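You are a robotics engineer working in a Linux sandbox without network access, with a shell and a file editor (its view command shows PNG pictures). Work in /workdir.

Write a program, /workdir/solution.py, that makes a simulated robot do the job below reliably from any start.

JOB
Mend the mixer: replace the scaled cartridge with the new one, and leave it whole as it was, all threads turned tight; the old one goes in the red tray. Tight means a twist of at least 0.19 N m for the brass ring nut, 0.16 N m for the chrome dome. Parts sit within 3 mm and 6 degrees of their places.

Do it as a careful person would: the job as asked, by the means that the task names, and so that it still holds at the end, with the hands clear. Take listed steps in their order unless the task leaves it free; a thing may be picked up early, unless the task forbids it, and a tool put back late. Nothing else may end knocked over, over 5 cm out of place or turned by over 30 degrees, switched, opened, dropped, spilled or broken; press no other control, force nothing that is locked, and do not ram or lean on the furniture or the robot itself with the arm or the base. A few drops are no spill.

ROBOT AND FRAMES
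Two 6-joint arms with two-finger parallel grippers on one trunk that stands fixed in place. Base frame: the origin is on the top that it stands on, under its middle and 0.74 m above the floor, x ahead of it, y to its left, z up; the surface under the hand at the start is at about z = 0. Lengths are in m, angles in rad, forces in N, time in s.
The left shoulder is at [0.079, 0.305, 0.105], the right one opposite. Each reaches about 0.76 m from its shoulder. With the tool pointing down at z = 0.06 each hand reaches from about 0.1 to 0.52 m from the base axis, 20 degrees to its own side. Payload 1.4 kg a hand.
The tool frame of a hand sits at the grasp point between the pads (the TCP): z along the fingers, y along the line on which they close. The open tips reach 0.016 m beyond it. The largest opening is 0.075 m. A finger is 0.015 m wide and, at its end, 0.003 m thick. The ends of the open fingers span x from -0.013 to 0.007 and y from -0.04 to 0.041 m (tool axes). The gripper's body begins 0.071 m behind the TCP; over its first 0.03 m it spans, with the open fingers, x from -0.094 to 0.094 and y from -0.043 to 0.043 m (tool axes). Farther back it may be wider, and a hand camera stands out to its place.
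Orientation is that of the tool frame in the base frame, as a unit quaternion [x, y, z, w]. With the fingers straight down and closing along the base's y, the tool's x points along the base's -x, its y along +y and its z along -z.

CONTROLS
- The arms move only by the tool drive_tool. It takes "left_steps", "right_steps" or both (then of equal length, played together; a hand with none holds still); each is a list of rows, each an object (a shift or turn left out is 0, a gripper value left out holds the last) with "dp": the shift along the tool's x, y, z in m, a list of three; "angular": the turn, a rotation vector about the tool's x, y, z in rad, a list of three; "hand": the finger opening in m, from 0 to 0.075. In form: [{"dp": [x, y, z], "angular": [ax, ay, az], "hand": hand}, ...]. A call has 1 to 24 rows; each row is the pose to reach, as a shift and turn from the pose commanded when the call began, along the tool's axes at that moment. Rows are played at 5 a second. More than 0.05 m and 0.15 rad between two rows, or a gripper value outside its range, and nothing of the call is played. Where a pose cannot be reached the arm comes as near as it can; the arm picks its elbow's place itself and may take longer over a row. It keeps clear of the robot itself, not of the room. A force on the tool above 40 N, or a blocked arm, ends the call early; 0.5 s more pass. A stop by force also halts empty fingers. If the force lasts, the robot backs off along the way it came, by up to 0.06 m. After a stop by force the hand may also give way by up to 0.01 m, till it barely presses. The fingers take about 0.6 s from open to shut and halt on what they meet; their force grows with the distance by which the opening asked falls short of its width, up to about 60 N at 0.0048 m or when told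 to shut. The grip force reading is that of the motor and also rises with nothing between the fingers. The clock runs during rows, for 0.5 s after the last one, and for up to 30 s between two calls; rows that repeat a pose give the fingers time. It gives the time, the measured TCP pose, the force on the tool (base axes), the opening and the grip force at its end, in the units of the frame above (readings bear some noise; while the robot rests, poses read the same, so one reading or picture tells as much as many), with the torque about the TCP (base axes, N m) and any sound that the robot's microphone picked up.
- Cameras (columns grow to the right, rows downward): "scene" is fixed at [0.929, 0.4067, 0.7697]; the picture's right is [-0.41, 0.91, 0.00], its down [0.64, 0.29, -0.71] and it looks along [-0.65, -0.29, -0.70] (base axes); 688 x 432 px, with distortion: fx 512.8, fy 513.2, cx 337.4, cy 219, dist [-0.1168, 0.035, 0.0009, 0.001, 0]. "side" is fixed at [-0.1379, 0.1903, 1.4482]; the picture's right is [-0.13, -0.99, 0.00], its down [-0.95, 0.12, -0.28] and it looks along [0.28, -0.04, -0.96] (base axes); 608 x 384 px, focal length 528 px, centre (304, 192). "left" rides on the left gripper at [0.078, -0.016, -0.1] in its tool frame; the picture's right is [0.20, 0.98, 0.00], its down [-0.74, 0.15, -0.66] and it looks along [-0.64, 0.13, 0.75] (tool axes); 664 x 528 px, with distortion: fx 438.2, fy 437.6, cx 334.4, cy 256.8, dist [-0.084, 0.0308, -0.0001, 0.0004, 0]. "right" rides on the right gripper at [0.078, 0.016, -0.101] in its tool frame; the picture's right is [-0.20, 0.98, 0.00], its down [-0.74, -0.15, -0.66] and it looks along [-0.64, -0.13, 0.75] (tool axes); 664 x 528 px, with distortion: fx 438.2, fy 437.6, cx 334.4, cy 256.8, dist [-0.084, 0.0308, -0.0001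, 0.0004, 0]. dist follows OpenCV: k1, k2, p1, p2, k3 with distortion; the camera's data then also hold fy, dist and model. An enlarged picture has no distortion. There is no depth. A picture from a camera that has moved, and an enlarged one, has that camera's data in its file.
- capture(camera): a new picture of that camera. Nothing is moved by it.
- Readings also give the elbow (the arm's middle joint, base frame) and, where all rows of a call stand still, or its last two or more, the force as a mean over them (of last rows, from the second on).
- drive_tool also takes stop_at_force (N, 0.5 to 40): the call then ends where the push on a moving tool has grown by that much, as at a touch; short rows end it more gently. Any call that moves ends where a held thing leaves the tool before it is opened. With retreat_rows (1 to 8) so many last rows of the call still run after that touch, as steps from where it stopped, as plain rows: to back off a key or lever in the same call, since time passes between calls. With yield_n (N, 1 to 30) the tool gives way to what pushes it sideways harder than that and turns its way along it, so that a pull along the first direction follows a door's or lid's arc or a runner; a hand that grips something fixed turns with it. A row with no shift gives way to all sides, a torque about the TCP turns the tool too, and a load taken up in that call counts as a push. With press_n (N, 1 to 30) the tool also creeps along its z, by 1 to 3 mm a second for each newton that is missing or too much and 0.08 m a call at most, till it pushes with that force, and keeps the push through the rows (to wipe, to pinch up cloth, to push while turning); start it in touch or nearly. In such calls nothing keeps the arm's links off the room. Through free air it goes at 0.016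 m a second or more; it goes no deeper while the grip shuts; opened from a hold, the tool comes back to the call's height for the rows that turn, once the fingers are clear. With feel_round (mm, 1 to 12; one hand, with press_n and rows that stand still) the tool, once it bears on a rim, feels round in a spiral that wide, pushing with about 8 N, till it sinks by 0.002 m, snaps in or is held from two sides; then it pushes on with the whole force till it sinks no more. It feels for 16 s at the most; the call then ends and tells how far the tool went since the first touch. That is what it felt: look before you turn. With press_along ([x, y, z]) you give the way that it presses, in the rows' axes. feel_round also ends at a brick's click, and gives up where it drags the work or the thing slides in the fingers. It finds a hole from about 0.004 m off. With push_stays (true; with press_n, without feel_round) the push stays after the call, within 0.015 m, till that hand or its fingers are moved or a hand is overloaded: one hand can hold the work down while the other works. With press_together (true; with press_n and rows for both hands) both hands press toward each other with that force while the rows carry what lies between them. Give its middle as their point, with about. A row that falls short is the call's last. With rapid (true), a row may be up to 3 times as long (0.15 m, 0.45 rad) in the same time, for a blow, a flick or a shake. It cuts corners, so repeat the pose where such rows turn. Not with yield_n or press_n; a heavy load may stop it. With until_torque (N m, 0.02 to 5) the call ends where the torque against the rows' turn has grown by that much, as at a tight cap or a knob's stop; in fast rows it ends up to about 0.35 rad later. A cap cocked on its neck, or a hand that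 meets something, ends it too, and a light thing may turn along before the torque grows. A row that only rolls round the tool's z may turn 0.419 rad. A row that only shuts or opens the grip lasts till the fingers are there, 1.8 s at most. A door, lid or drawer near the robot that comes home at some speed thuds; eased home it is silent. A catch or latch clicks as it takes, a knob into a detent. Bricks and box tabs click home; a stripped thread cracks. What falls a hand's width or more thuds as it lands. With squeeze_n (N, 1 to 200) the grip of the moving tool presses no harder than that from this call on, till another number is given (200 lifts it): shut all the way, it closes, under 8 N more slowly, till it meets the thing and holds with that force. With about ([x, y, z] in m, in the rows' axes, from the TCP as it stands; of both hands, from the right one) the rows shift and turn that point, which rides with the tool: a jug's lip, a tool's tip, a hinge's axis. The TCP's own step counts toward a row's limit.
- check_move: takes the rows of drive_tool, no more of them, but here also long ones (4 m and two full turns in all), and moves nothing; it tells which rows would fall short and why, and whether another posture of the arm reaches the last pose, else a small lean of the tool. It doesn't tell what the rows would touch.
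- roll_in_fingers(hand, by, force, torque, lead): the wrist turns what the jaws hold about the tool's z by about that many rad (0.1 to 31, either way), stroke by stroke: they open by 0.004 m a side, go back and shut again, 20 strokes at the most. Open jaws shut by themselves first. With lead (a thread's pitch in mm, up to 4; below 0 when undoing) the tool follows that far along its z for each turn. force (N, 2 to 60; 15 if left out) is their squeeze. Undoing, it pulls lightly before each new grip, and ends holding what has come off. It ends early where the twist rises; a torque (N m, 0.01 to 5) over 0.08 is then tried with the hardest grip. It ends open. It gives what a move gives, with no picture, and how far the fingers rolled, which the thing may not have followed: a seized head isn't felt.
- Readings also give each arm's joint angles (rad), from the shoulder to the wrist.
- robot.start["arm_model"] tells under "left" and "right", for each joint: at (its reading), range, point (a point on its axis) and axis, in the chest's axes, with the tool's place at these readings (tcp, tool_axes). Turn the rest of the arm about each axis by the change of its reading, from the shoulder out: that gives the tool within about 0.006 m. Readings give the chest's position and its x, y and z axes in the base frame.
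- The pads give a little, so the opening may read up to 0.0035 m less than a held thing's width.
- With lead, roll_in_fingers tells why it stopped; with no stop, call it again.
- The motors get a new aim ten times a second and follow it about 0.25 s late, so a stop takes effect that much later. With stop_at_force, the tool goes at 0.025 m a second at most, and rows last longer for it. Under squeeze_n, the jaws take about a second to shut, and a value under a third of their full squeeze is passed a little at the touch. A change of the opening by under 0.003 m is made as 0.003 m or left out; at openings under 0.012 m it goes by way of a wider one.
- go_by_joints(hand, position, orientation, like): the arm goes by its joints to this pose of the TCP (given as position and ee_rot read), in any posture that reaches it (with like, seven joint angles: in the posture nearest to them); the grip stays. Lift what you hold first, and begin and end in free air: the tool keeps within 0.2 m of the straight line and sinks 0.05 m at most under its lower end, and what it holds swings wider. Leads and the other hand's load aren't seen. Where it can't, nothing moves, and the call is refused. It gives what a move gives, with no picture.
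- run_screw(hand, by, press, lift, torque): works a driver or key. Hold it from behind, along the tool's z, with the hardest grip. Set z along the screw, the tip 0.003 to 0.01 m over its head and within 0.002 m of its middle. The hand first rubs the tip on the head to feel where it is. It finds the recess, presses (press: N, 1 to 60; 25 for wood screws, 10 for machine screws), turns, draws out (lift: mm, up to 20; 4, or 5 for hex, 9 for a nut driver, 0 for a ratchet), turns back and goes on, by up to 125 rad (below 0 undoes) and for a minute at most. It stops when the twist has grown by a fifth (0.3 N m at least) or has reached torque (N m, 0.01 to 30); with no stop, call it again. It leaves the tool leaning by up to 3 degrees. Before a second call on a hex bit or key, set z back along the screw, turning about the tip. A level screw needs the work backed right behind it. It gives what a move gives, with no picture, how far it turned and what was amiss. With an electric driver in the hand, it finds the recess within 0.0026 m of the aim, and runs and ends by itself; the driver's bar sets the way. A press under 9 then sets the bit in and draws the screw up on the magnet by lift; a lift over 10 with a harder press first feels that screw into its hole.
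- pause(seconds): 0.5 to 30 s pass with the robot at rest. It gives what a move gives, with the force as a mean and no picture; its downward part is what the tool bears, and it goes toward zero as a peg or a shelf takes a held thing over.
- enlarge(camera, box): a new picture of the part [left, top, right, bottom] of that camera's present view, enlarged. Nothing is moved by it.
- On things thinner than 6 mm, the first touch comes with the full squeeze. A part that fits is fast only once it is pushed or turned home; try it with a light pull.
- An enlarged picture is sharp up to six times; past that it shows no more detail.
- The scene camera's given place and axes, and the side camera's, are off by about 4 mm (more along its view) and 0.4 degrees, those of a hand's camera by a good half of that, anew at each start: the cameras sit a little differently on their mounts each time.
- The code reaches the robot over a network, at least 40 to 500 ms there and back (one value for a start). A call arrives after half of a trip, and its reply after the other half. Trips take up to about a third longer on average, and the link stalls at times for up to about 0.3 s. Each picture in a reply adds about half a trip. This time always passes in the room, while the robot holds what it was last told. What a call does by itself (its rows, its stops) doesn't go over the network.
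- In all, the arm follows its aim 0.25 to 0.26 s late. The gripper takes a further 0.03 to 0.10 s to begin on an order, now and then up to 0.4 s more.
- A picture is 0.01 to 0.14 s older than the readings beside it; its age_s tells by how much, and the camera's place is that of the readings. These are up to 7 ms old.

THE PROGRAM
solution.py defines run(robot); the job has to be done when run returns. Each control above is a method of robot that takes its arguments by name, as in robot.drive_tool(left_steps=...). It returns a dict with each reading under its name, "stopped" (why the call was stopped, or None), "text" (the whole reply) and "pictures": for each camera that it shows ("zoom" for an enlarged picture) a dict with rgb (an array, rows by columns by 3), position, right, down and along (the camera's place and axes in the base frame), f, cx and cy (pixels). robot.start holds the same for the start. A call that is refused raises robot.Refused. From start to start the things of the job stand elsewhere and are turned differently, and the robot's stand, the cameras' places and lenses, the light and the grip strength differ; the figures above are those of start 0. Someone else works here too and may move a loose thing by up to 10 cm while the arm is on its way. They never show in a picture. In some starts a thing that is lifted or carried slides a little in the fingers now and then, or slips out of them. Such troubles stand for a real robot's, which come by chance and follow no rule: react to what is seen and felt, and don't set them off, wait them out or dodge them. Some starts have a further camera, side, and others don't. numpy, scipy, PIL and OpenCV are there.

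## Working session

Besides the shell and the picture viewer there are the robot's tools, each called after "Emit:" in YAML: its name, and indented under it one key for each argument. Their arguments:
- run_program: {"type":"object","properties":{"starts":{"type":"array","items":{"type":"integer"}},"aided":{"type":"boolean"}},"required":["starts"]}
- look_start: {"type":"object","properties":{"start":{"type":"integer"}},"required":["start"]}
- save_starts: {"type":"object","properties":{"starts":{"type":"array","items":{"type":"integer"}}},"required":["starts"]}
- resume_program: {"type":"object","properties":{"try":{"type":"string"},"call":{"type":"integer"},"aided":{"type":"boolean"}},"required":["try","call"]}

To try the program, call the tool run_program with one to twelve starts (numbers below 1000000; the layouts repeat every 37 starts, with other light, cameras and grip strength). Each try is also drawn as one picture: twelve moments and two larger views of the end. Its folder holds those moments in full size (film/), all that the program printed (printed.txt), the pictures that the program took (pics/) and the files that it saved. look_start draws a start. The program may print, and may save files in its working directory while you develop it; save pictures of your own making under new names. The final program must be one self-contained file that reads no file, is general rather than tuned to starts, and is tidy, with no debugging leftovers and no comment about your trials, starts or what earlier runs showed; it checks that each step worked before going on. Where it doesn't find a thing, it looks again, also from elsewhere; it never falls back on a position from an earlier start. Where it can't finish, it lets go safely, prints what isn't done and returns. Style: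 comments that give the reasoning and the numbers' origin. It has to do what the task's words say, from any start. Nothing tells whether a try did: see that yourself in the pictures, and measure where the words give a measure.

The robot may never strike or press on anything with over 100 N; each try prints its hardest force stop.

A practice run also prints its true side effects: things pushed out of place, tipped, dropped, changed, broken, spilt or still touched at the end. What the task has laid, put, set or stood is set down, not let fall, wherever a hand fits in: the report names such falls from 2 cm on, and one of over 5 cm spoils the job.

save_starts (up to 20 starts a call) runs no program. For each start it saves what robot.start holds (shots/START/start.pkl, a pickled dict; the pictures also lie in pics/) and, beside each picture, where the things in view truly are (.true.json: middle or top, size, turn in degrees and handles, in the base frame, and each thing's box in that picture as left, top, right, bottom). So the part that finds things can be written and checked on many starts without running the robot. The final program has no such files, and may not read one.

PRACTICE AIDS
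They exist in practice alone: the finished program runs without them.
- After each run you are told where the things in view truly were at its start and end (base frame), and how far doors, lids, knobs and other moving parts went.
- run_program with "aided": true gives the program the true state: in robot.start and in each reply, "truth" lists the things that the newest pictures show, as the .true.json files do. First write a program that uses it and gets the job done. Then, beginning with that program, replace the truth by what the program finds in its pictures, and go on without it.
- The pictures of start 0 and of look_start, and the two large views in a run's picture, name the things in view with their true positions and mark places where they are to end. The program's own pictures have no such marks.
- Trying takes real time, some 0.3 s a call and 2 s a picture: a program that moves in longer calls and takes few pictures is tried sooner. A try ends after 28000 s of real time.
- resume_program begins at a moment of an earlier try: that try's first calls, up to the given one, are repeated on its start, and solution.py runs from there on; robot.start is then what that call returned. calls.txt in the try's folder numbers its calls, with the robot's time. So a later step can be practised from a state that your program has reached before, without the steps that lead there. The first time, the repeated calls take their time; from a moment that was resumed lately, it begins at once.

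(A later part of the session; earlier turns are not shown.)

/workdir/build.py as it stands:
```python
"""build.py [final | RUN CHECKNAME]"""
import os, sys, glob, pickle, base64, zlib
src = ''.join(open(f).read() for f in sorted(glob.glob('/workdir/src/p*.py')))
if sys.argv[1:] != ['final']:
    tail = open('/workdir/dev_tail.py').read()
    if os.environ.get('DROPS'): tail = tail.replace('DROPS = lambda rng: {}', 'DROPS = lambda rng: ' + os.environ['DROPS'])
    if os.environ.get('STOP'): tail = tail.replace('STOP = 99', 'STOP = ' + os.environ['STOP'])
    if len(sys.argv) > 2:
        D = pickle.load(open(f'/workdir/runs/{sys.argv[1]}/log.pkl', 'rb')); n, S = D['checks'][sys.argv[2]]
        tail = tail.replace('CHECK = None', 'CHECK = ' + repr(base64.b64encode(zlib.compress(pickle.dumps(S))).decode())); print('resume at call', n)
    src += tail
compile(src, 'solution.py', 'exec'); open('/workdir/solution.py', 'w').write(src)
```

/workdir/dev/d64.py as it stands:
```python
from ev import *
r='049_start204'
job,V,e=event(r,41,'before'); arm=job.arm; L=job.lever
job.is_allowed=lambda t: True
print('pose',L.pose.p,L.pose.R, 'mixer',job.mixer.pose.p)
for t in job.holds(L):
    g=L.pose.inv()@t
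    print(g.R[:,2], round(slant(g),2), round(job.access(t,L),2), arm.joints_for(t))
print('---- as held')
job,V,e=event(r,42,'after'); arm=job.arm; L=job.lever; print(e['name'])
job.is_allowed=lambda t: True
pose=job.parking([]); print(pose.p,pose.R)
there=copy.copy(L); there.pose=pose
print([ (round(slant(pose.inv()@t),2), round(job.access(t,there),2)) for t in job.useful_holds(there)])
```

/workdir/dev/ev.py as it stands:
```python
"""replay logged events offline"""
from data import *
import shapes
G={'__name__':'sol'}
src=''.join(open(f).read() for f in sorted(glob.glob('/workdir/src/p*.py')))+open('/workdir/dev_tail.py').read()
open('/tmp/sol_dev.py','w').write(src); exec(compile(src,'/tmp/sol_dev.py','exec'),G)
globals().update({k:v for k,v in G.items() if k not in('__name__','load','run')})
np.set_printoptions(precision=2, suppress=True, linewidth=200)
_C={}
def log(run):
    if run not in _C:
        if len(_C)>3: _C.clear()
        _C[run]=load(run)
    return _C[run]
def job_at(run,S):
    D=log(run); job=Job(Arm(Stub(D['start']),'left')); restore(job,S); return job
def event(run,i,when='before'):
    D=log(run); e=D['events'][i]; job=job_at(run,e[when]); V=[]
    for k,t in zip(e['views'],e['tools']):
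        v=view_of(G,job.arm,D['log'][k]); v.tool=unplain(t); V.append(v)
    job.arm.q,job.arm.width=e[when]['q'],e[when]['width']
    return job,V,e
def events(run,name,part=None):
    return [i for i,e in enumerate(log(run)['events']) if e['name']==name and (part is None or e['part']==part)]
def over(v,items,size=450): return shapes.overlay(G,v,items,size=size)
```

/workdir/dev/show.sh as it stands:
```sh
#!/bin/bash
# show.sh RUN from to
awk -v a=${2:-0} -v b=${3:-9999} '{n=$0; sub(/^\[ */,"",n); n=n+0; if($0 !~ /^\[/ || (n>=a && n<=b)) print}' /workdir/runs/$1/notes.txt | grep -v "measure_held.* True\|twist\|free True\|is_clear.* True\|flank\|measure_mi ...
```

```bash
cd /workdir/dev && time python d64.py 2>&1 | tail -25; cd ..; dev/show.sh 049_start204 380 620 | head -70
```

```text
pose [0.24 0.07 0.04] [[-0.87  0.49  0.  ]
 [ 0.49  0.87  0.  ]
 [ 0.    0.   -1.  ]] mixer [0.34 0.2  0.  ]
[-0.34  0.    0.94] 3.49 1.0 [ 0.93 -0.    2.18  0.68  1.68  0.42]
[0.34 0.   0.94] 2.79 -1.0 [0.88 0.29 1.84 1.37 1.43 3.51]
[-0.  0.  1.] 3.14 1.0 [0.85 0.3  1.84 1.05 1.54 0.36]
[-0. -0.  1.] 3.14 -1.0 [ 0.97 -0.01  2.19  0.99  1.55  3.62]
[-0.56 -0.    0.83] 3.74 1.0 [ 1.   -0.19  2.43  0.4   1.81  0.44]
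[0.56 0.   0.83] 2.54 -1.0 [0.84 0.52 1.59 1.64 1.37 3.44]
[0.25 0.   0.97] 2.89 1.0 [0.82 0.53 1.58 1.31 1.47 0.32]
[-0.25 -0.    0.97] 3.39 -1.0 [ 1.05 -0.18  2.43  0.71  1.68  3.7 ]
[0.48 0.   0.88] 2.64 -1.0 [0.79 0.77 1.32 1.58 1.41 0.27]
[-0.48 -0.    0.88] 3.64 -1.0 [ 1.15 -0.31  2.66  0.41  1.85  3.75]
[-0.75 -0.    0.66] 3.99 1.0 [ 1.09 -0.34  2.66  0.1   1.97  0.44]
[ 0.75 -0.    0.66] 2.29 -1.0 [0.81 0.76 1.32 1.92 1.34 3.36]
---- as held
measure_held
[0.24 0.07 0.04] [[-1.    0.03 -0.  ]
 [ 0.03  1.   -0.  ]
 [-0.   -0.   -1.  ]]
[(2.54, -1.0), (2.64, 1.0), (2.29, -1.0)]
[381] closed w=35.7 T[ 0. 0. 112.] y17 t0
[389] == fit chrome dome t=679.1 cpu=47
[389] pick dome pad [ 0. 0. 13.7] z [ 3.3 -0.9 -9.4] access 1.00
[394] e29 measure dome v44 True [0.71] M[ -16.8 -130.7 10.2] y149 t0 | T[ -16. -130. 10.] y-23 t0
[401] press from -> short -1.1 lag -1.1 F=0.7 w=71.7 
[406] closed w=45.5 T[ -16. -129. 10.] y-23 t0
[424] press from M[ 0.3 -0. 136.8] y174 t0 | T[ -1. 0. 134.] y2 t1 -> short 2.0 lag 2.0 F=7.3 w=45.2 T[ 0. 0. 120.] y3 t0
[429] closed w=45.7 T[ 0. 0. 120.] y3 t0
[434] closed w=46.0 T[ 0. 0. 120.] y-179 t0
[439] closed w=46.0 T[ 0. 0. 119.] y-1 t0
[444] closed w=45.2 T[ 0. 0. 118.] y-171 t0
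[454] == fit lever t=787.8 cpu=48
[454] pick lever pad [-0. 0. 11.] z [-3.4 0. 9.4] access 1.00
[459] e32 measure lever v46 True [0.59] M[-107.5 -129.7 36.9] y-15 t180 | T[-105.2 -129.3 2. ] y-15 t178
[465] press from -> short 0.3 lag 0.3 F=0.8 w=62.2 
[468] closed w=44.0 T[-105.2 -129.3 2. ] y-15 t178
[469] DROP fit_lever M[-107.7 -128.7 84.9] y-15 t179
[470] RECOVER ['injected drop'] w=0.0 z=81 T[-105.2 -129.3 2. ] y-15 t178
[483] e33 places lever v50 10 [] d=[-127.5 -104.4 23.2] ; d=[-72.4 -27.6 35.1] ; d=[-25.7 77.2 30.7] | T[-105.2 -129.3 2. ] y-15 t178
[490] e34 recognise lever v53 0.61 [] M[-106.1 -129.2 36.2] y-16 t179 | T[-105.2 -129.3 2. ] y-15 t178
[490] pick lever pad [-0. -0. 11.] z [-4. -0. 9.2] access 1.00
[494] e35 measure lever v54 True [0.59] M[-107.2 -130.5 36.8] y-15 t177 | T[-105.2 -129.3 2. ] y-15 t178
[500] press from -> short 0.4 lag 0.4 F=1.3 w=62.0 
[504] closed w=44.0 T[-105.4 -130.9 3. ] y-16 t178
[514] press from M[-104.9 -127.6 50.5] y-17 t179 | T[-104.4 -126.9 17. ] y-16 t178 -> short -0.3 lag -0.3 F=-0.7 w=44.0 T[-105.2 -128.3 6. ] y-15 t179
[517] pick lever pad [ 0. -0. 11.] z [-3.4 -0. 9.4] access 1.00
[522] e38 measure lever v56 True [0.53] M[-109.9 -128.2 38.5] y-15 t180 | T[-105.2 -128.3 2. ] y-15 t178
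[528] press from -> short 1.5 lag 1.5 F=1.7 w=62.0 
[532] closed w=43.7 T[-105.2 -129.3 2. ] y-15 t178
[542] press from M[-105.9 -129.6 48.8] y-31 t180 | T[-104.5 -127.5 15. ] y-29 t178 -> short -0.0 lag -0.0 F=0.1 w=43.7 T[-104.5 -127.5 6. ] y-29 t179
[545] pick lever pad [-0. 0. 11.] z [-3.4 0. 9.4] access 1.00
[550] e41 measure lever v58 True [0.6] M[-109.2 -126.8 38.5] y-30 t180 | T[-105.5 -127.5 2. ] y-29 t177
[557] press from -> short -0.9 lag -0.9 F=1.2 w=62.8 
[560] closed w=43.7 T[-105.5 -127.5 2. ] y-29 t177
[570] press from M[-105. -129.4 48.9] y-31 t180 | T[-103.8 -127. 15. ] y-30 t177 -> short -0.3 lag -0.3 F=-0.4 w=43.7 T[-105.5 -127.5 5. ] y-29 t177
[573] pick lever pad [-0. -0. 11.] z [-3.4 -0. 9.4] access 1.00
[578] e44 measure lever v60 True [0.59] M[-110.3 -128.7 38.5] y-30 t180 | T[-105.5 -129.5 2. ] y-29 t177
[585] press from -> short -1.6 lag -1.6 F=0.8 w=62.8 
[590] closed w=43.7 T[-105.8 -129. 2. ] y-30 t178
[601] press from M[-101. 157. 50.] y-46 t180 | T[-107.1 155. 15. ] y-44 t178 -> short 1.1 lag 1.2 F=-0.4 w=43.7 T[-105.1 156. 6. ] y-44 t177
[610] pick lever pad [-0. -0. 11.] z [-3.4 -0. 9.4] access 1.00
[615] e47 measure lever v62 True [0.59] M[-99.9 159.4 37.9] y-43 t180 | T[-104.1 156. 2. ] y-44 t177
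real	0m2.204s
user	0m2.325s
sys	0m0.058s
```

```bash
cd /workdir && python build.py 049_start204 fit_lever && ls runs | tail -3 && sed -n 450,458p runs/049_start204/calls.txt
```

```text
resume at call 454
049_start204
049_start205
049_start206
450 782.4 s drive_tool
451 783.4 s drive_tool
452 784.7 s drive_tool
453 786.4 s drive_tool
454 787.8 s drive_tool
455 789.1 s drive_tool
456 790.5 s drive_tool
457 792.6 s drive_tool
458 794.3 s drive_tool
```

Emit:
resume_program:
  try: "049_start204"
  call: 454
  aided: true

```text
start 204: the program ran to its end; ended at 991 s after 136 calls; force stops 0; side effects: none; picture: runs/050_start204/film.png
truly, at the start (base frame, m): new cartridge middle [0.214, 0.402, 0.047], turned -84.0 degrees; chrome dome middle [0.335, 0.195, 0.126], turned -180.0 degrees; tap lever middle [0.299, 0.195, 0.152], turned -180.0 degrees; scrap top [0.36, 0.345, 0.014], turned -90.0 degrees; red tray middle [0.36, 0.345, 0.023], turned -90.0 degrees; basin mixer middle [0.317, 0.195, 0.064], turned -180.0 degrees; basin mixer leaflet middle [0.593, -0.227, 0.133], turned -93.0 degrees; tap board middle [0.32, 0.12, 0.005], turned -90.0 degrees; yellow t-shirt middle [0.49, 0.532, 0.022], its own corners (two of the hem, then the upper outer ends) [[0.513, 0.481, 0.003], [0.484, 0.536, 0.002], [0.552, 0.564, 0.001], [0.375, 0.488, 0.002]], the middle of its top edge [0.455, 0.577, 0.002], 22% lying open
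truly, at the end (base frame, m): new cartridge middle [0.336, 0.194, 0.113], turned -180.0 degrees; chrome dome middle [0.335, 0.195, 0.126], turned 2.0 degrees; tap lever middle [0.299, 0.195, 0.152], turned -179.0 degrees; scaled cartridge middle [0.361, 0.343, 0.051], turned -165.0 degrees; scrap top [0.36, 0.345, 0.014], turned -90.0 degrees; basin mixer middle [0.317, 0.195, 0.064], turned 180.0 degrees; tap board middle [0.32, 0.12, 0.005], turned -90.0 degrees; basin mixer leaflet middle [0.593, -0.227, 0.133], turned -93.0 degrees; red tray middle [0.36, 0.345, 0.023], turned -90.0 degrees; yellow t-shirt middle [0.49, 0.532, 0.022], its own corners (two of the hem, then the upper outer ends) [[0.513, 0.481, 0.003], [0.484, 0.536, 0.002], [0.552, 0.564, 0.001], [0.375, 0.488, 0.002]], the middle of its top edge [0.455, 0.577, 0.002], 22% lying open
The mixer is mended.
calls 135 views 9 real 291 cpu 9
```

```bash
cd /workdir && dev/show.sh 050_start204 0 200 | head -30; sed -n 1,380p src/p1*.py
```

```text
[ 0] drops {}
[ 0] == fit lever t=0 cpu=1
[ 0] pick lever pad [-0. 0. 11.] z [-3.4 0. 9.4] access 1.00
[ 5] e0 measure lever v0 True [0.58] M[-107.5 -129.7 37. ] y-15 t180 | T[-105.2 -129.3 2. ] y-15 t178
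[ 11] press from -> short 1.2 lag 1.2 F=1.1 w=62.2 
[ 15] closed w=44.0 T[-105.2 -129.3 2. ] y-15 t178
[ 25] press from M[-105.2 -129.2 49.9] y-1 t180 | T[-105. -128. 17.] y0 t179 -> short 0.8 lag 0.8 F=-0.6 w=44.0 T[-105. -128. 7.] y0 t179
[ 28] pick lever pad [-0. -0. 11.] z [ 4.8 -0. 8.8] access 1.00
[ 33] e3 measure lever v2 True [0.72] M[-109.2 -126.8 39.2] y-1 t180 | T[-105. -128.6 3. ] y-1 t179
[ 40] press from -> short -0.0 lag -0.0 F=-0.1 w=62.0 
[ 43] closed w=43.7 T[-105. -128.6 3. ] y-1 t179
[ 45] drag slant 2.64 True
[ 51] closed w=44.0 T[ -39.9 -130.1 3. ] y-175 t76
[ 56] press from M[-101.9 -130.3 9.9] y179 t1 | T[ -92.9 -129.1 10. ] y-175 t0 -> short 3.1 lag 1.7 F=15.8 w=44.2 T[ -92.9 -129.1 10. ] y-175 t1
[ 59] dragged True M[-105.5 -129.4 10. ] y179 t0 T[ -92.9 -129.1 10. ] y-175 t0
[ 59] pick lever pad [-0. 0. 14.7] z [ 3.4 0. -9.4] access 1.00
[ 64] e5 measure lever v4 True [0.59] M[ -95.4 -130.2 9.9] y-175 t0 | T[ -92.9 -129.1 10. ] y-175 t0
[ 71] press from -> short -1.3 lag -1.3 F=0.8 w=70.3 
[ 75] closed w=44.0 T[ -92.9 -129.1 10. ] y-175 t0
[ 86] press from M[-106.1 -130. 17.7] y29 t0 | T[-103.5 -129.5 16. ] y29 t1 -> short 1.6 lag 1.6 F=5.9 w=44.0 T[-103.5 -128.5 9. ] y29 t1
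[ 89] pick lever pad [-0. 0. 14.7] z [-3.4 0. -9.4] access 1.00
[ 95] e8 measure lever v6 True [0.81] M[-104.9 -127.2 9.6] y28 t0 | T[-103.5 -128.5 10. ] y29 t0
[101] press from -> short -0.3 lag -0.3 F=0.1 w=71.0 
[104] closed w=44.0 T[-103.8 -127. 10. ] y30 t1
[123] press from M[ 0.1 0.1 155.1] y0 t0 | T[ -1. -0.4 154. ] y1 t1 -> short 1.5 lag 1.5 F=4.7 w=44.0 T[ -1. 0.6 136. ] y1 t1
[128] ! heard: snap
[128] press from M[ 0.5 0.2 137.1] y0 t0 | T[ -1. 0.6 136. ] y1 t1 -> short 9.1 lag 7.3 F=21.2 w=44.0 T[ -0. 0.6 136. ] y1 t0
"""Mend the mixer: swap its scaled cartridge for the new one and put it together again.

The lever, the dome, the ring nut and the old cartridge come off in turn.  The first three wait
on the board and the old cartridge goes in the tray; then all goes back in the reverse order.

One hand does the work, guided by its own camera.  The fits allow about 2 mm, but the joint
readings are some degrees off, so the arm is first calibrated against the board and the mixer's
base plate.  After that each part is measured in a picture right before it is gripped, and once
more in the fingers before it is fitted.  A part that is moved or dropped is searched for, and
stood up again if it has toppled.

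Lengths are in m and angles in rad, unless said otherwise.
"""
import copy
import math
from contextlib import suppress
from functools import cached_property, lru_cache
from itertools import islice

import cv2
import numpy as np
from scipy.spatial import ConvexHull
from scipy.spatial.transform import Rotation

MM = 1e-3
UP = np.array([0.0, 0.0, 1.0])


class GiveUp(Exception):
    """The job cannot go on."""


class Mishap(Exception):
    """A step went wrong, but may be tried again."""


# ---------------------------------------------------------------------------- geometry

def unit(v):
    v = np.asarray(v, float)
    return v / (np.linalg.norm(v, axis=-1, keepdims=True) + 1e-12)


def wrap(angle, period=2 * math.pi):
    return (angle + period / 2) % period - period / 2


def turn(vector):
    """Rotation matrix of a rotation vector."""
    return cv2.Rodrigues(np.asarray(vector, float))[0]


def rotvec(matrix):
    return Rotation.from_matrix(matrix).as_rotvec()


def heading(yaw):
    return np.array([math.cos(yaw), math.sin(yaw), 0.0])


def gap(a, b):
    """Distance between two points, seen from above."""
    return math.hypot(a[0] - b[0], a[1] - b[1])


class Pose:
    """A rigid placement: position p and rotation matrix R."""

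    def __init__(self, p=(0, 0, 0), R=None):
        self.p = np.array(p, float)
        self.R = np.eye(3) if R is None else np.array(R, float)

    def __matmul__(self, other):
        return Pose(self.p + self.R @ other.p, self.R @ other.R)

    def __call__(self, points):
        return np.asarray(points, float) @ self.R.T + self.p

    def inv(self):
        return Pose(-self.R.T @ self.p, self.R.T)

    def shifted(self, by):
        return Pose(self.p + by, self.R)

    def raised(self, by):
        return self.shifted(by * UP)

    def turned(self, vector, about=None):
        """Turned by a rotation vector about a point (its own origin if none is given)."""
        about = self.p if about is None else about
        R = turn(vector)
        return Pose(about + R @ (self.p - about), R @ self.R)

    def toward(self, other, share):
        return Pose(self.p + share * (other.p - self.p),
                    turn(share * rotvec(other.R @ self.R.T)) @ self.R)

    def offset(self, other):
        """Distance and angle to another pose."""
        return np.linalg.norm(other.p - self.p), np.linalg.norm(rotvec(other.R @ self.R.T))

    @property
    def yaw(self):
        return math.atan2(self.R[1, 0], self.R[0, 0])

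    @property
    def tilt(self):
        return math.acos(np.clip(self.R[2, 2], -1, 1))


def standing(p, yaw=0.0):
    return Pose(p, turn(yaw * UP))


def pointing_down(p, yaw, lean=0.0):
    """Tool pose with the fingers down, leaning toward `yaw`, the way its camera then looks."""
    return Pose(p, turn(yaw * UP) @ turn([0, -lean, 0]) @ np.diag([-1.0, 1.0, -1.0]))


def box(x, y, z):
    """Corners of the box with these ranges."""
    return np.array([(a, b, c) for a in x for b in y for c in z], float)


def grid(*ranges):
    """All combinations of the values in these ranges, one a row."""
    return np.stack(np.meshgrid(*ranges, indexing='ij'), -1).reshape(-1, len(ranges))


def lathe(*profile, sides=48):
    """Points of a body of revolution, from (radius, height) pairs."""
    angles = np.arange(sides) * 2 * math.pi / sides
    return np.array([(r * math.cos(a), r * math.sin(a), z) for r, z in profile for a in angles])


def along_lines(corners, step, closed=False):
    """Points spaced along a chain of straight lines, and their tangents."""
    corners = np.array(corners, float)
    points, tangents = [], []
    for a, b in zip(corners, np.roll(corners, -1, 0) if closed else corners[1:]):
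        count = math.ceil(np.linalg.norm(b - a) / step)
        points.append(a + np.outer((np.arange(count) + 0.5) / count, b - a))
        tangents.append(np.tile((b - a) / count, (count, 1)))
    return np.concatenate(points), np.concatenate(tangents)


class Solid:
    """Convex hull of some points, for tests of what hides or touches what."""

    def __init__(self, points):
        self.hull = ConvexHull(points)
        planes = np.unique(np.round(self.hull.equations, 5), axis=0)
        self.normals, self.levels = planes[:, :3], planes[:, 3]

    def edges(self):
        """Each edge's two ends, and the normals of the two faces that meet in it."""
        hull = self.hull
        for face, neighbours in enumerate(hull.neighbors):
            for k, other in enumerate(neighbours):
                normals = hull.equations[[face, other], :3]
                if other > face and normals[0] @ normals[1] < 0.9999:
                    yield hull.points[np.delete(hull.simplices[face], k)], normals

    def distance(self, points):
        """A lower bound of each point's distance; negative inside."""
        return (points @ self.normals.T + self.levels).max(1)

    def span(self, eye, points, grown=0.0):
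        """Where each line of sight enters and leaves the solid, grown by that much all round."""
        outside = self.normals @ eye + self.levels - grown
        rate = (points - eye) @ self.normals.T
        with np.errstate(divide='ignore', invalid='ignore'):
            crossing = -outside / rate
        return (np.where(rate < 0, crossing, 0.0).max(1, initial=0.0),
                np.where(rate >= 0, crossing, 1.0).min(1, initial=1.0))

    def hides(self, eye, points, grown=0.0):
        return np.less(*self.span(eye, points, grown))


class Shape:
    """A rigid body of convex solids, with rings marked on it and maybe a bore; given in mm."""

    def __init__(self, *solids, rings=(), bore=None):
        self.solids = [Solid(np.array(points) * MM) for points in solids]
        self.bore = None if bore is None else Solid(bore * MM)
        self.rings = [np.array(ring) * MM for ring in rings]
        self.corners = np.concatenate([s.hull.points[s.hull.vertices] for s in self.solids])
        self.bounds = Solid(box(*zip(self.corners.min(0), self.corners.max(0))))

    @cached_property
    def edges(self):
        """Short pieces of all edges: middle, vector, and the normals to both sides."""
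        lines = [(*along_lines(ends, 1.5 * MM), normals)
                 for solid in self.solids for ends, normals in solid.edges()]
        lines += [(*along_lines(ring, 1.5 * MM, True), np.array([UP, UP])) for ring in self.rings]
        points, vectors, normals = zip(*lines)
        counts = [len(piece) for piece in points]
        return np.concatenate(points), np.concatenate(vectors), np.repeat(normals, counts, 0)

    @cached_property
    def probes(self):
        """Points some 6 mm apart along the edges, for tests of clearance."""
        points = np.r_[self.corners, self.edges[0]]
        return points[np.unique(np.round(points / (6 * MM)), axis=0, return_index=True)[1]]

    def hides(self, eye, points, grown=0.0):
        hidden = self.bounds.hides(eye, points, grown)
        near = points[hidden]
        hidden[hidden] = np.any([solid.hides(eye, near, grown) for solid in self.solids], 0)
        return hidden

    def distance(self, points, most=0.05):
        """How near the nearest of the points comes, if nearer than `most`."""
        near = self.bounds.distance(points) < most
        return min(solid.distance(points[near]).min(initial=most) for solid in self.solids)

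    def outline(self, eye):
        """The pieces that show as edges from there: silhouettes, sharp creases and rings."""
        points, vectors, normals = self.edges
        facing = np.einsum('nik,nk->ni', normals, eye - points) > 0
        bend = (normals[:, 0] * normals[:, 1]).sum(1)
        shown = (facing[:, 0] != facing[:, 1]) | (facing[:, 0] & (bend < 0.8)) | (bend == 1)
        points, vectors = points[shown], vectors[shown]
        # The solids are shrunk a little, so that they don't hide their own edges.
        enter, leave = np.stack([solid.span(eye, points, -0.15 * MM) for solid in self.solids], 1)
        hidden = enter < leave
        if self.bore:
            hollow = self.bore.span(eye, points, 0.15 * MM)
            hidden &= (enter < hollow[0]) | (leave > hollow[1])
        return points[~hidden.any(0)], vectors[~hidden.any(0)]


# ---------------------------------------------------------------------------- the arm

TIP = 16.5 * MM     # how far the finger tips reach past the TCP
OPEN = 0.075        # the largest opening
FULL = 200          # the squeeze that sets no limit, in N
OUT_OF_REACH = 'out of reach'

# One finger, in mm and tool axes, y counted outward from its pad.  Traced in the hand
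# camera's pictures: the outer front edge, and the pad's tip and slanting back edge.
FINGER_OUTER = np.array([(6.4, 3.4, 13.1), (6.8, 7.7, -12.8), (6.9, 23.2, -50.2)]) * MM
FINGER_INNER = np.array([(6.2, 0.0, 13.8), (-7.1, 0.0, 13.9), (-50.0, 2.2, -36.5)]) * MM


@lru_cache(maxsize=None)
def hand_shape(opening_mm, camera_y=None):
    """Fingers, their brackets, the gripper's plate and motor, and the camera on its stalk.

    In mm and tool axes, as traced in enlarged side views of the hand.
    """
    waist = [(7, 0, -13), (7, 7.7, -13), (-30, 0, -13), (-30, 7.7, -13)]
    end = waist + box((-7, 6.5), (0, 3.4), (14,)).tolist()
    root = waist + box((-62, 7), (1, 23), (-50,)).tolist()
    bracket = box((-92, 8), (0, 24), (-72, -48))
    solids = [(np.array(piece) + [0, opening_mm / 2, 0]) * [1, side, 1]
              for side in (-1, 1) for piece in (end, root, bracket)]
    solids += [box((-94, 14), (-45, 45), (-84, -66)), box((-92, -12), (-32, 32), (-160, -84))]
    if camera_y is not None:
        camera = box((74, 98), (camera_y - 12, camera_y + 12), (-122, -98))
        solids.append(np.r_[box((-12,), (-3, 3), (-113, -107)), camera])
    return Shape(*solids)


# The arm's foot is a post on a plate, about its first joint; the controller sees their hull.
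FOOT_HULL = Solid(np.r_[box((-36, 36), (-100, 100), (0, 5)), lathe((33, 62), sides=16)] * MM)


def jacobian(pose, points, axes):
    """How the tool shifts and turns with each joint, one joint a column."""
    return np.r_[np.cross(axes, pose.p - points).T, axes.T]


class Kinematics:
    """Forward and inverse kinematics of the six moving joints, from the robot's arm model."""

    def __init__(self, start, side):
        model = start['arm_model'][side]
        chest = Pose(start['chest position'], np.array(start['chest axes']).T)
        self.moving = [i for i, (low, high) in enumerate(model['range']) if high > low]
        self.home = np.array(model['at'])[self.moving]
        self.limits = np.array(model['range'])[self.moving]
        self.points = chest(np.array(model['point'])[self.moving])
        self.axes = unit(np.array(model['axis'])[self.moving] @ chest.R.T)
        self.tool = chest @ Pose(model['tcp'], turn(rotvec(np.array(model['tool_axes']).T)))
        self.full_agility = np.linalg.det(jacobian(self.tool, self.points, self.axes))

    def forward(self, q):
        """Tool pose, and a point and the direction of each joint's axis."""
        R, shift = np.eye(3), np.zeros(3)
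        points, axes = np.empty((6, 3)), np.empty((6, 3))
        for i in range(6):
            points[i], axes[i] = R @ self.points[i] + shift, R @ self.axes[i]
            R = R @ turn(self.axes[i] * (q[i] - self.home[i]))
            shift = points[i] - R @ self.points[i]
        return Pose(shift, R) @ self.tool, points, axes

    def inverse(self, goal, seed):
        """Joint angles near the seed that give this pose, limits aside; None if there are none."""
        q = np.array(seed, float)
        for _ in range(30):
            pose, points, axes = self.forward(q)
            error = np.r_[goal.p - pose.p, rotvec(goal.R @ pose.R.T)]
            if np.abs(error).max() < 1e-5:
                return q
            rates = jacobian(pose, points, axes)
            step = np.linalg.solve(rates.T @ rates + 1e-6 * np.eye(6), rates.T @ error)
            q += step * min(1.0, 0.5 / np.abs(step).max())
        return None

    def track(self, goal, seed):
        """The same for a pose that the seed nearly gives; the seed will do if the search strays."""
        q = self.inverse(goal, seed)
        return seed if q is None or np.abs(q - seed).max() > 0.3 else q

    def agility(self, q):
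        """About 1 in a working posture, and 0 in a singular one: with the wrist over the foot."""
        return np.linalg.det(jacobian(*self.forward(q))) / self.full_agility

    def room(self, q):
        """How far each joint is from its nearer limit."""
        return np.minimum(q - self.limits[:, 0], self.limits[:, 1] - q)

    def weight(self, q):
        """Gravity torque on each joint.  Rough link masses (kg) do: the sag per N m is fitted."""
        pose, at, axes = self.forward(q)
        centres = np.array([(at[1] + at[2]) / 2, (at[2] + at[3]) / 2, (at[3] + at[4]) / 2,
                            at[5], pose([-0.045, 0, -0.09])])
        loads = np.outer([1.4, 1.0, 0.5, 0.4, 0.8], -9.81 * UP)
        moments = np.cross(centres[None] - at[:, None], loads[None])
        return (np.einsum('jk,jlk->jl', axes, moments) * np.triu(np.ones((6, 5)), -1)).sum(1)


class Arm:
    """One arm, moved in true poses: each is turned into readings through the error model.

    The model (`errors`) holds each joint's offset, sag per N m and play, a shift and turn of
    the hand on the wrist, the height and tilt of the arm's foot, and a stretch of the space.
    """
    JOINTS, OFFSET = slice(0, 18), slice(0, 6)
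    HAND_SHIFT, HAND_TURN = slice(18, 21), slice(21, 24)
    FOOT, STRETCH = slice(24, 27), slice(27, 36)
    PITCH = 3           # the wrist joint that limits how high the hand can point straight down
    SPARE = 0.08        # kept from joint limits: the controller keeps 0.035, friction takes 0.03
    ROW = 0.04, 0.13    # longest row used, a little under the 0.05 m and 0.15 rad allowed

    def __init__(self, robot, side):
        self.robot, self.side = robot, side
        self.kin = Kinematics(robot.start, side)
        self.errors = np.zeros(36)
        self.given_mount = self.kin.tool.inv() @ camera_pose(robot.start['pictures'][side])
        self.mount, self.white = self.given_mount, np.ones(3)
        self.snapped = False        # whether a catch was heard to take since the last press began
        self.take(robot.start)
        self.aim = self.read        # the pose that the next rows count from

    def hand(self, opening):
        """The shape of the hand with its camera."""
        return hand_shape(round(opening / MM), round(self.given_mount.p[1] / MM))

    def locate(self, read, angles):
        """The joint angles are given to 1 mrad only, so they are worked out from the pose."""
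        self.read, self.q = read, self.kin.track(read, angles)

    def take(self, reply):
        """Note the readings in a reply."""
        side = self.side
        axes = Rotation.from_quat(reply[side + '_ee_rot']).as_matrix()
        self.locate(Pose(reply[side + '_position'], axes),
                    np.array(reply[side + '_joint angles'])[self.kin.moving])
        self.width = reply[side + '_width']
        self.torque = np.array(reply[side + '_wrist_torque'])
        self.stopped = reply.get('stopped')
        if not self.stopped and OUT_OF_REACH in reply.get('text', ''):
            self.stopped = OUT_OF_REACH
        self.snapped |= 'snap' in str(reply.get('heard'))

    def frames(self):
        """The foot's and the hand's errors as poses, and the stretch as a matrix."""
```

```bash
cd /workdir && sed -n 380,740p src/p1*.py
```

```text
        """The foot's and the hand's errors as poses, and the stretch as a matrix."""
        height, roll, pitch = self.errors[self.FOOT]
        return (Pose(height * UP, turn([roll, pitch, 0])),
                Pose(self.errors[self.HAND_SHIFT], turn(self.errors[self.HAND_TURN])),
                np.eye(3) + self.errors[self.STRETCH].reshape(3, 3))

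    def loads(self, q):
        """What offset, sag and play are multiplied by; a tenth of a N m takes up the play."""
        weight = self.kin.weight(q)
        return np.array([np.ones(6), weight, np.tanh(weight / 0.1)])

    def bend(self, q):
        return (self.errors[self.JOINTS].reshape(3, 6) * self.loads(q)).sum(0)

    def pose_at(self, q):
        foot, hand, stretch = self.frames()
        pose = foot @ self.kin.forward(q + self.bend(q))[0] @ hand
        return Pose(self.kin.tool.p + stretch @ (pose.p - self.kin.tool.p), pose.R)

    def twists(self, q):
        """How the hand moves with each of the errors: (shift at the origin, turn), one a row."""
        tool, points, axes = self.kin.forward(q + self.bend(q))
        joints = np.c_[np.cross(points, axes), axes]
        return np.r_[(self.loads(q)[:, :, None] * joints).reshape(18, 6),
                     np.c_[tool.R.T, np.zeros((3, 3))],
                     np.c_[np.cross(tool.p, tool.R.T), tool.R.T],
                     np.eye(6)[2:5],
                     np.kron(np.eye(6)[:3], (tool.p - self.kin.tool.p)[:, None])]

    @property
    def pose(self):
        """Where the tool truly is."""
        return self.pose_at(self.q)

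    @property
    def goal(self):
        """Where the tool is told to be; it differs from `pose` while the hand presses."""
        return self.pose_at(self.kin.track(self.aim, self.q))

    def joints_for(self, pose, seed=None):
        """Readings at which the tool truly has this pose, limits aside."""
        foot, hand, stretch = self.frames()
        pose = Pose(self.kin.tool.p + np.linalg.solve(stretch, pose.p - self.kin.tool.p), pose.R)
        bent = self.kin.inverse(foot.inv() @ pose @ hand.inv(),
                                self.kin.home if seed is None else seed)
        if bent is None:
            return None
        return bent - self.bend(bent - self.bend(bent - self.errors[self.OFFSET]))

    def room(self, pose):
        """How far the joints stay from their limits at this pose; below 0 it is out of reach."""
        q = self.joints_for(pose)
        return -1.0 if q is None else self.kin.room(q).min()

    def clearance(self, q, tool, hand):
        """How far the hand keeps from the arm's own foot, shoulder and upper arm (70 mm thick).

        The calibration leaves the foot's place open, but the TCP reads within a few mm of it.
        """
        read, at, _ = self.kin.forward(q)
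        points = Pose(read.p, tool.R)(hand.probes)
        rods = np.r_[np.linspace(at[0], at[1], 4), np.linspace(at[1], at[2], 14)]
        return min(np.linalg.norm(points[:, None] - rods, axis=2).min() - 35 * MM,
                   FOOT_HULL.distance(points - at[0] * [1, 1, 0]).min() + 5 * MM)

    def allows(self, *poses):
        """Whether the controller would let the arm swing to the first pose, and go on through all."""
        joints = [self.joints_for(pose) for pose in poses]
        joints[:1] = np.linspace(self.q, joints[0], 13)[1:]
        rows = self.rows([self.kin.forward(q)[0] for q in joints])
        return 'fall short' not in self.robot.check_move(**{self.side + '_steps': rows})['text']

    def bearing(self, point):
        """Direction from the shoulder to a point."""
        away = point - self.kin.points[0]
        return math.atan2(away[1], away[0])

    def leaned(self, pose):
        """The pose, leaned outward about the TCP just as far as the wrist needs."""
        across = np.cross(heading(self.bearing(pose.p)), UP)
        q = None
        for _ in range(12):
            q = self.joints_for(pose, q)
            short = 0.1 if q is None else self.SPARE - self.kin.room(q)[self.PITCH]
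            if short < 0.002:
                break
            pose = pose.turned(across * min(0.6 * short, 0.15))
        return pose

    def rows(self, poses):
        """The rows that take the tool through these poses, given as they would read."""
        rows, last = [], np.zeros(3)
        for pose in poses:
            step = self.aim.inv() @ pose
            # Past half a turn the angle counts on, or the row would mean the other way round.
            short = rotvec(step.R)
            last = min(short, short - 2 * math.pi * unit(short), key=lambda v: np.linalg.norm(v - last))
            rows.append({'dp': step.p.tolist(), 'angular': last.tolist()})
        return rows

    def play(self, joints, **options):
        """Drive through these readings, one row each; False if the robot stopped on the way.

        A path may graze a joint's limit, and is then clipped to it.  A call takes 24 rows at most.
        """
        if any(q is None or self.kin.room(q).min() < -0.25 for q in joints):
            raise Mishap('a move is out of reach')
        poses = [self.kin.forward(np.clip(q, *self.kin.limits.T))[0] for q in joints]
        for first in range(0, len(poses), 24):
            rows = self.rows(poses[first:first + 24])
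            try:
                self.take(self.robot.drive_tool(**{self.side + '_steps': rows}, **options))
            except self.robot.Refused as refusal:
                raise Mishap(f'a move was refused: {refusal}') from refusal
            self.aim = self.read if self.stopped else poses[first:first + 24][-1]
            if self.stopped:
                return False
        return True

    def follow(self, path, pace=ROW, rest=1, **options):
        """Drive along path(0..1), a curve of true poses, in rows no longer than `pace`."""
        probes = [path(share) for share in np.linspace(0, 1, 9)]
        longest = np.max([a.offset(b) for a, b in zip(probes, probes[1:])], axis=0)
        count = max(1, math.ceil(8 * (longest / pace).max() - 0.01))
        joints = [self.q]
        for i in range(count):
            joints.append(self.joints_for(path((i + 1) / count), joints[-1]))
        return self.play(joints[1:] + joints[-1:] * rest, **options)

    def push(self, goal, step=2 * MM, rest=2, **options):
        """A slow straight move that may end in contact; the soft joints then do the pressing."""
        start = self.goal
        return self.follow(lambda share: start.toward(goal, share), (step, 0.03), rest, **options)

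    def press(self, goal, give, stage=3 * MM):
        """Push toward a goal in stages, till the tool lags by `give`; returns how far it is short.

        The force reading holds too much friction to stop on, but the lag tells: 1 mm is 3 N.
        """
        start, self.snapped = self.goal, False
        way, count = unit(goal.p - start.p), max(1, math.ceil(start.offset(goal)[0] / stage))
        for i in range(count):
            went = self.push(start.toward(goal, (i + 1) / count), rest=1)
            if not went or (self.goal.p - self.pose.p) @ way > give or self.snapped:
                break
        return (goal.p - self.pose.p) @ way

    def ease(self):
        """Stop pushing or pulling, so that the hand stays put when the fingers open."""
        self.push(self.pose, rest=1)

    def arrived(self, unhindered):
        """After a move through free air, count on from the measured pose, so errors don't add."""
        if not unhindered:
            raise Mishap(f'a move ended early: {self.stopped}')
        self.aim = self.read

    def move(self, goal, step=0.03, **options):
        """A straight move through free air, leaning where the wrist needs it."""
        start, goal = self.goal, self.leaned(goal)
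        self.arrived(self.follow(lambda share: self.leaned(start.toward(goal, share)),
                                 (step, 0.1), **options))

    def settle(self, goal, within=0.6 * MM):
        """Move to a pose and make up for the joints' friction, which leaves the tool short."""
        goal = self.leaned(goal)
        for _ in range(4):
            self.move(goal, step=0.01)
            distance, angle = self.pose.offset(goal)
            if distance < within and angle < 0.012:
                break

    def swing(self, q):
        """Go to a posture by the joints, the fingers lifted so as not to dip on the way."""
        start = self.kin.track(self.aim, self.q)
        floor = min(self.pose.p[2], self.pose_at(q).p[2], 0.23) - 2 * MM
        for lift in np.arange(0, 1, 0.1):
            def path(share):
                bow = np.eye(6)[self.PITCH] * lift * math.sin(math.pi * share)
                return self.pose_at(start + share * (q - start) - bow)
            if all(path(share).p[2] > floor for share in np.linspace(0, 1, 13)):
                break
        self.arrived(self.follow(path, (0.035, 0.12), rest=2))

    def fingers(self, width, squeeze=FULL):
        """Open or shut the fingers where the hand is; returns the opening reached."""
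        rows = [{'hand': float(width)}] * 4         # they need 0.6 s, and may begin late
        self.take(self.robot.drive_tool(**{self.side + '_steps': rows}, squeeze_n=squeeze))
        if self.stopped:
            self.aim = self.read
        return self.width

    def look(self, at=None, radius=0.0):
        """A picture from the hand camera: all of it, or enlarged round a ball at that place."""
        if at is None:
            picture = self.robot.capture(camera=self.side)['pictures'][self.side]
        else:
            reply = self.robot.enlarge(camera=self.side, box=self.window(at, radius))
            picture = reply['pictures']['zoom']
        # The arm may have crept on since its last reading; the picture's own pose tells.
        self.locate(camera_pose(picture) @ self.given_mount.inv(), self.q)
        return View(picture, self)

    def window(self, at, radius):
        """The box round a ball in the picture; a fifth of it at least, since more zoom is blur."""
        lens = self.robot.start['pictures'][self.side]
        size = np.array(lens['rgb'].shape[1::-1])
        x, y, depth = (self.pose @ self.mount).inv()(at)
        depth = max(depth, 0.05)
        half = np.clip(lens['f'] * radius / depth / size[1], 0.1, 0.5) * size
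        middle = np.array([lens['cx'], lens['cy']]) + lens['f'] * np.array([x, y]) / depth
        middle = np.clip(middle, half, size - half)
        return [int(round(v)) for v in np.r_[middle - half, middle + half]]


# ---------------------------------------------------------------------------- pictures

def camera_pose(picture):
    axes = np.array([picture['right'], picture['down'], picture['along']]).T
    return Pose(picture['position'], turn(rotvec(axes)))


class View:
    """A picture from the hand camera, with the state of the arm that took it."""

    def __init__(self, picture, arm):
        self.rgb = np.asarray(picture['rgb'])
        self.size = np.array(self.rgb.shape[1::-1])
        self.focal = np.array([picture['f'], picture.get('fy', picture['f'])], float)
        self.centre = np.array([picture['cx'], picture['cy']], float)
        self.distortion = np.array(picture.get('dist', np.zeros(5)), float)
        self.arm, self.q, self.width = arm, arm.q, arm.width
        self.tool, self.slack = arm.pose, np.zeros(6)
        self.hand = hand_shape(round(arm.width / MM))

    @property
    def camera(self):
        return self.tool @ self.arm.mount

    def smooth(self, sigma=0.8):
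        return cv2.GaussianBlur((self.rgb / self.arm.white).astype(np.float32), (0, 0), sigma)

    @cached_property
    def off_green(self):
        """Zero on the board, lit or shaded (red 0.8, blue 0.98 of green); higher elsewhere."""
        return self.smooth() @ np.float32([1.25, -2.0, 1.02])

    @cached_property
    def tones(self):
        """The picture on a scale on which shaded edges count nearly as much as lit ones."""
        return np.log(self.smooth() + 25)

    @cached_property
    def grain(self):
        """At each pixel the edge's direction, as cosine and sine of twice its angle.

        The length is near 1 on any clear edge, so strong edges don't outvote faint ones.
        It falls off below a slope of 0.04 a pixel, where the sensor's noise begins.
        """
        gx, gy = (cv2.Sobel(self.tones, -1, dx, 1 - dx, scale=1 / 8) for dx in (1, 0))
        xx, yy, xy = (gx * gx).sum(2), (gy * gy).sum(2), (gx * gy).sum(2)
        return np.dstack([xx - yy, 2 * xy]) / (xx + yy + np.float32(0.04 ** 2))[..., None]

    @cached_property
    def busy(self):
        """How dense the edges are round each pixel, from 0 on a plain surface up to 1."""
        edges = np.linalg.norm(self.grain, axis=2) > 0.6
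        return cv2.GaussianBlur(edges.astype(np.float32), (0, 0), 6)

    @cached_property
    def colours(self):
        """Masks by hue, which shade leaves as it is.

        In (log G/R, log B/G) the board measures (0.23, -0.02), the table (0, 0), the plate
        (0.08, 0.08), the tray (-0.8, -0.1), the new cartridge (0.7, 0.5) and brass (-0.2, -0.5).
        """
        red, green, blue = np.log(self.smooth(1.5) + 4).transpose(2, 0, 1)
        a, b = green - red, blue - green
        masks = {'green': (a - b > 0.13) & (a > 0.11) & (a < 0.38) & (b < 0.1) & (b > -0.18),
                 'red': (a < -0.4) & (b > 0.5 * a),
                 'blue': (a > 0.25) & (b > 0.22),
                 'brass': (a < -0.03) & (a > -0.5) & (b < -0.25)}
        return {name: cv2.medianBlur(mask.astype(np.uint8), 5) for name, mask in masks.items()}

    def distort(self, flat):
        """OpenCV's lens model, held back far outside the picture, where it would fold over."""
        x, y = flat[..., 0], flat[..., 1]
        k1, k2, p1, p2 = self.distortion[:4]
        r2 = np.minimum(x * x + y * y, 2.0)
        radial = 1 + k1 * r2 + k2 * r2 * r2
        return np.stack([x * radial + 2 * p1 * x * y + p2 * (r2 + 2 * x * x),
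                         y * radial + 2 * p2 * x * y + p1 * (r2 + 2 * y * y)], -1)

    def project(self, points):
        local = self.camera.inv()(points)
        flat = local[..., :2] / np.maximum(local[..., 2:], 1e-3)
        return self.centre + self.focal * self.distort(flat)

    def rays(self, pixels):
        """The directions in which the pixels look."""
        flat = bent = (pixels - self.centre) / self.focal
        for _ in range(4):
            flat = flat + bent - self.distort(flat)
        return np.c_[flat, np.ones(len(flat))] @ self.camera.R.T

    def on_level(self, pixels, z):
        """The points at this height that the pixels show."""
        rays, eye = self.rays(pixels), self.camera.p
        return eye + rays * ((z - eye[2]) / np.minimum(rays[:, 2], -0.05))[:, None]

    def sample(self, image, pixels):
        """Interpolated values of an image at any array of pixels."""
        flat = pixels.reshape(-1, 2).astype(np.float32)
        # OpenCV takes no maps with over 32767 rows or columns, so the list is folded.
        padded = np.r_[flat, np.zeros((512 - len(flat) % 512, 2), np.float32)]
        values = cv2.remap(image, padded.reshape(-1, 512, 2), None, cv2.INTER_LINEAR,
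                           borderMode=cv2.BORDER_REPLICATE)
        return values.reshape(-1, *image.shape[2:])[:len(flat)].reshape(
            pixels.shape[:-1] + image.shape[2:])

    def framed(self, pixels, margin=3):
        return ((pixels > margin) & (pixels < self.size - 1 - margin)).all(-1)

    def sees(self, points, margin=3, clear=1.5 * MM):
        """Which points are in the picture, and not behind the hand itself."""
        seen = self.framed(self.project(points), margin) & (self.camera.inv()(points)[:, 2] > 0.03)
        return seen & ~self.hand.hides(self.arm.mount.p, self.tool.inv()(points), clear)

    def tinted(self, colour, points):
        """For those of the points that the picture shows: whether they have this colour."""
        return self.sample(self.colours[colour], self.project(points))[self.sees(points)]

    def across(self, points, tangents):
        """Pixels of edge points, and the edges' unit normals in the picture."""
        pixels = self.project(points)
        along = unit(self.project(points + 0.2 * MM * unit(tangents)) - pixels)
        return pixels, np.stack([along[..., 1], -along[..., 0]], -1)

    def slopes(self, points, normals):
        """How far each pixel moves along its normal, per m that its point moves."""
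        moved = self.project(points[:, None] + 0.1 * MM * np.eye(3))
        return np.einsum('nik,nk->ni', moved - self.project(points)[:, None], normals) / (0.1 * MM)

    def profiles(self, image, pixels, normals, reach, breadth=2):
        """The image's rise per pixel across each edge, at steps of half a pixel."""
        steps = np.arange(-reach - 1, reach + 1.01, 0.5)
        along = np.stack([-normals[:, 1], normals[:, 0]], -1)
        strips = (pixels[:, None, None] + steps[:, None, None] * normals[:, None, None]
                  + np.arange(-breadth, breadth + 1)[:, None] * along[:, None, None])
        values = self.sample(image, strips).mean(2)
        return steps[1:-1], values[:, 2:] - values[:, :-2]


def best_peaks(steps, rises, merit):
    """For each profile the peak of highest merit: its place, to a part of a pixel, and height."""
    peaks = (rises[:, 1:-1] >= rises[:, 2:]) & (rises[:, 1:-1] >= rises[:, :-2])
    index = np.argmax(peaks * merit[:, 1:-1], 1) + 1
    rows = np.arange(len(index))
    before, top, after = (rises[rows, index + i] for i in (-1, 0, 1))
    vertex = np.clip((before - after) / np.minimum(before - 2 * top + after, -1e-6), -1, 1) / 2
    return steps[index] + vertex * (steps[1] - steps[0]), top * peaks[rows, index - 1]
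```

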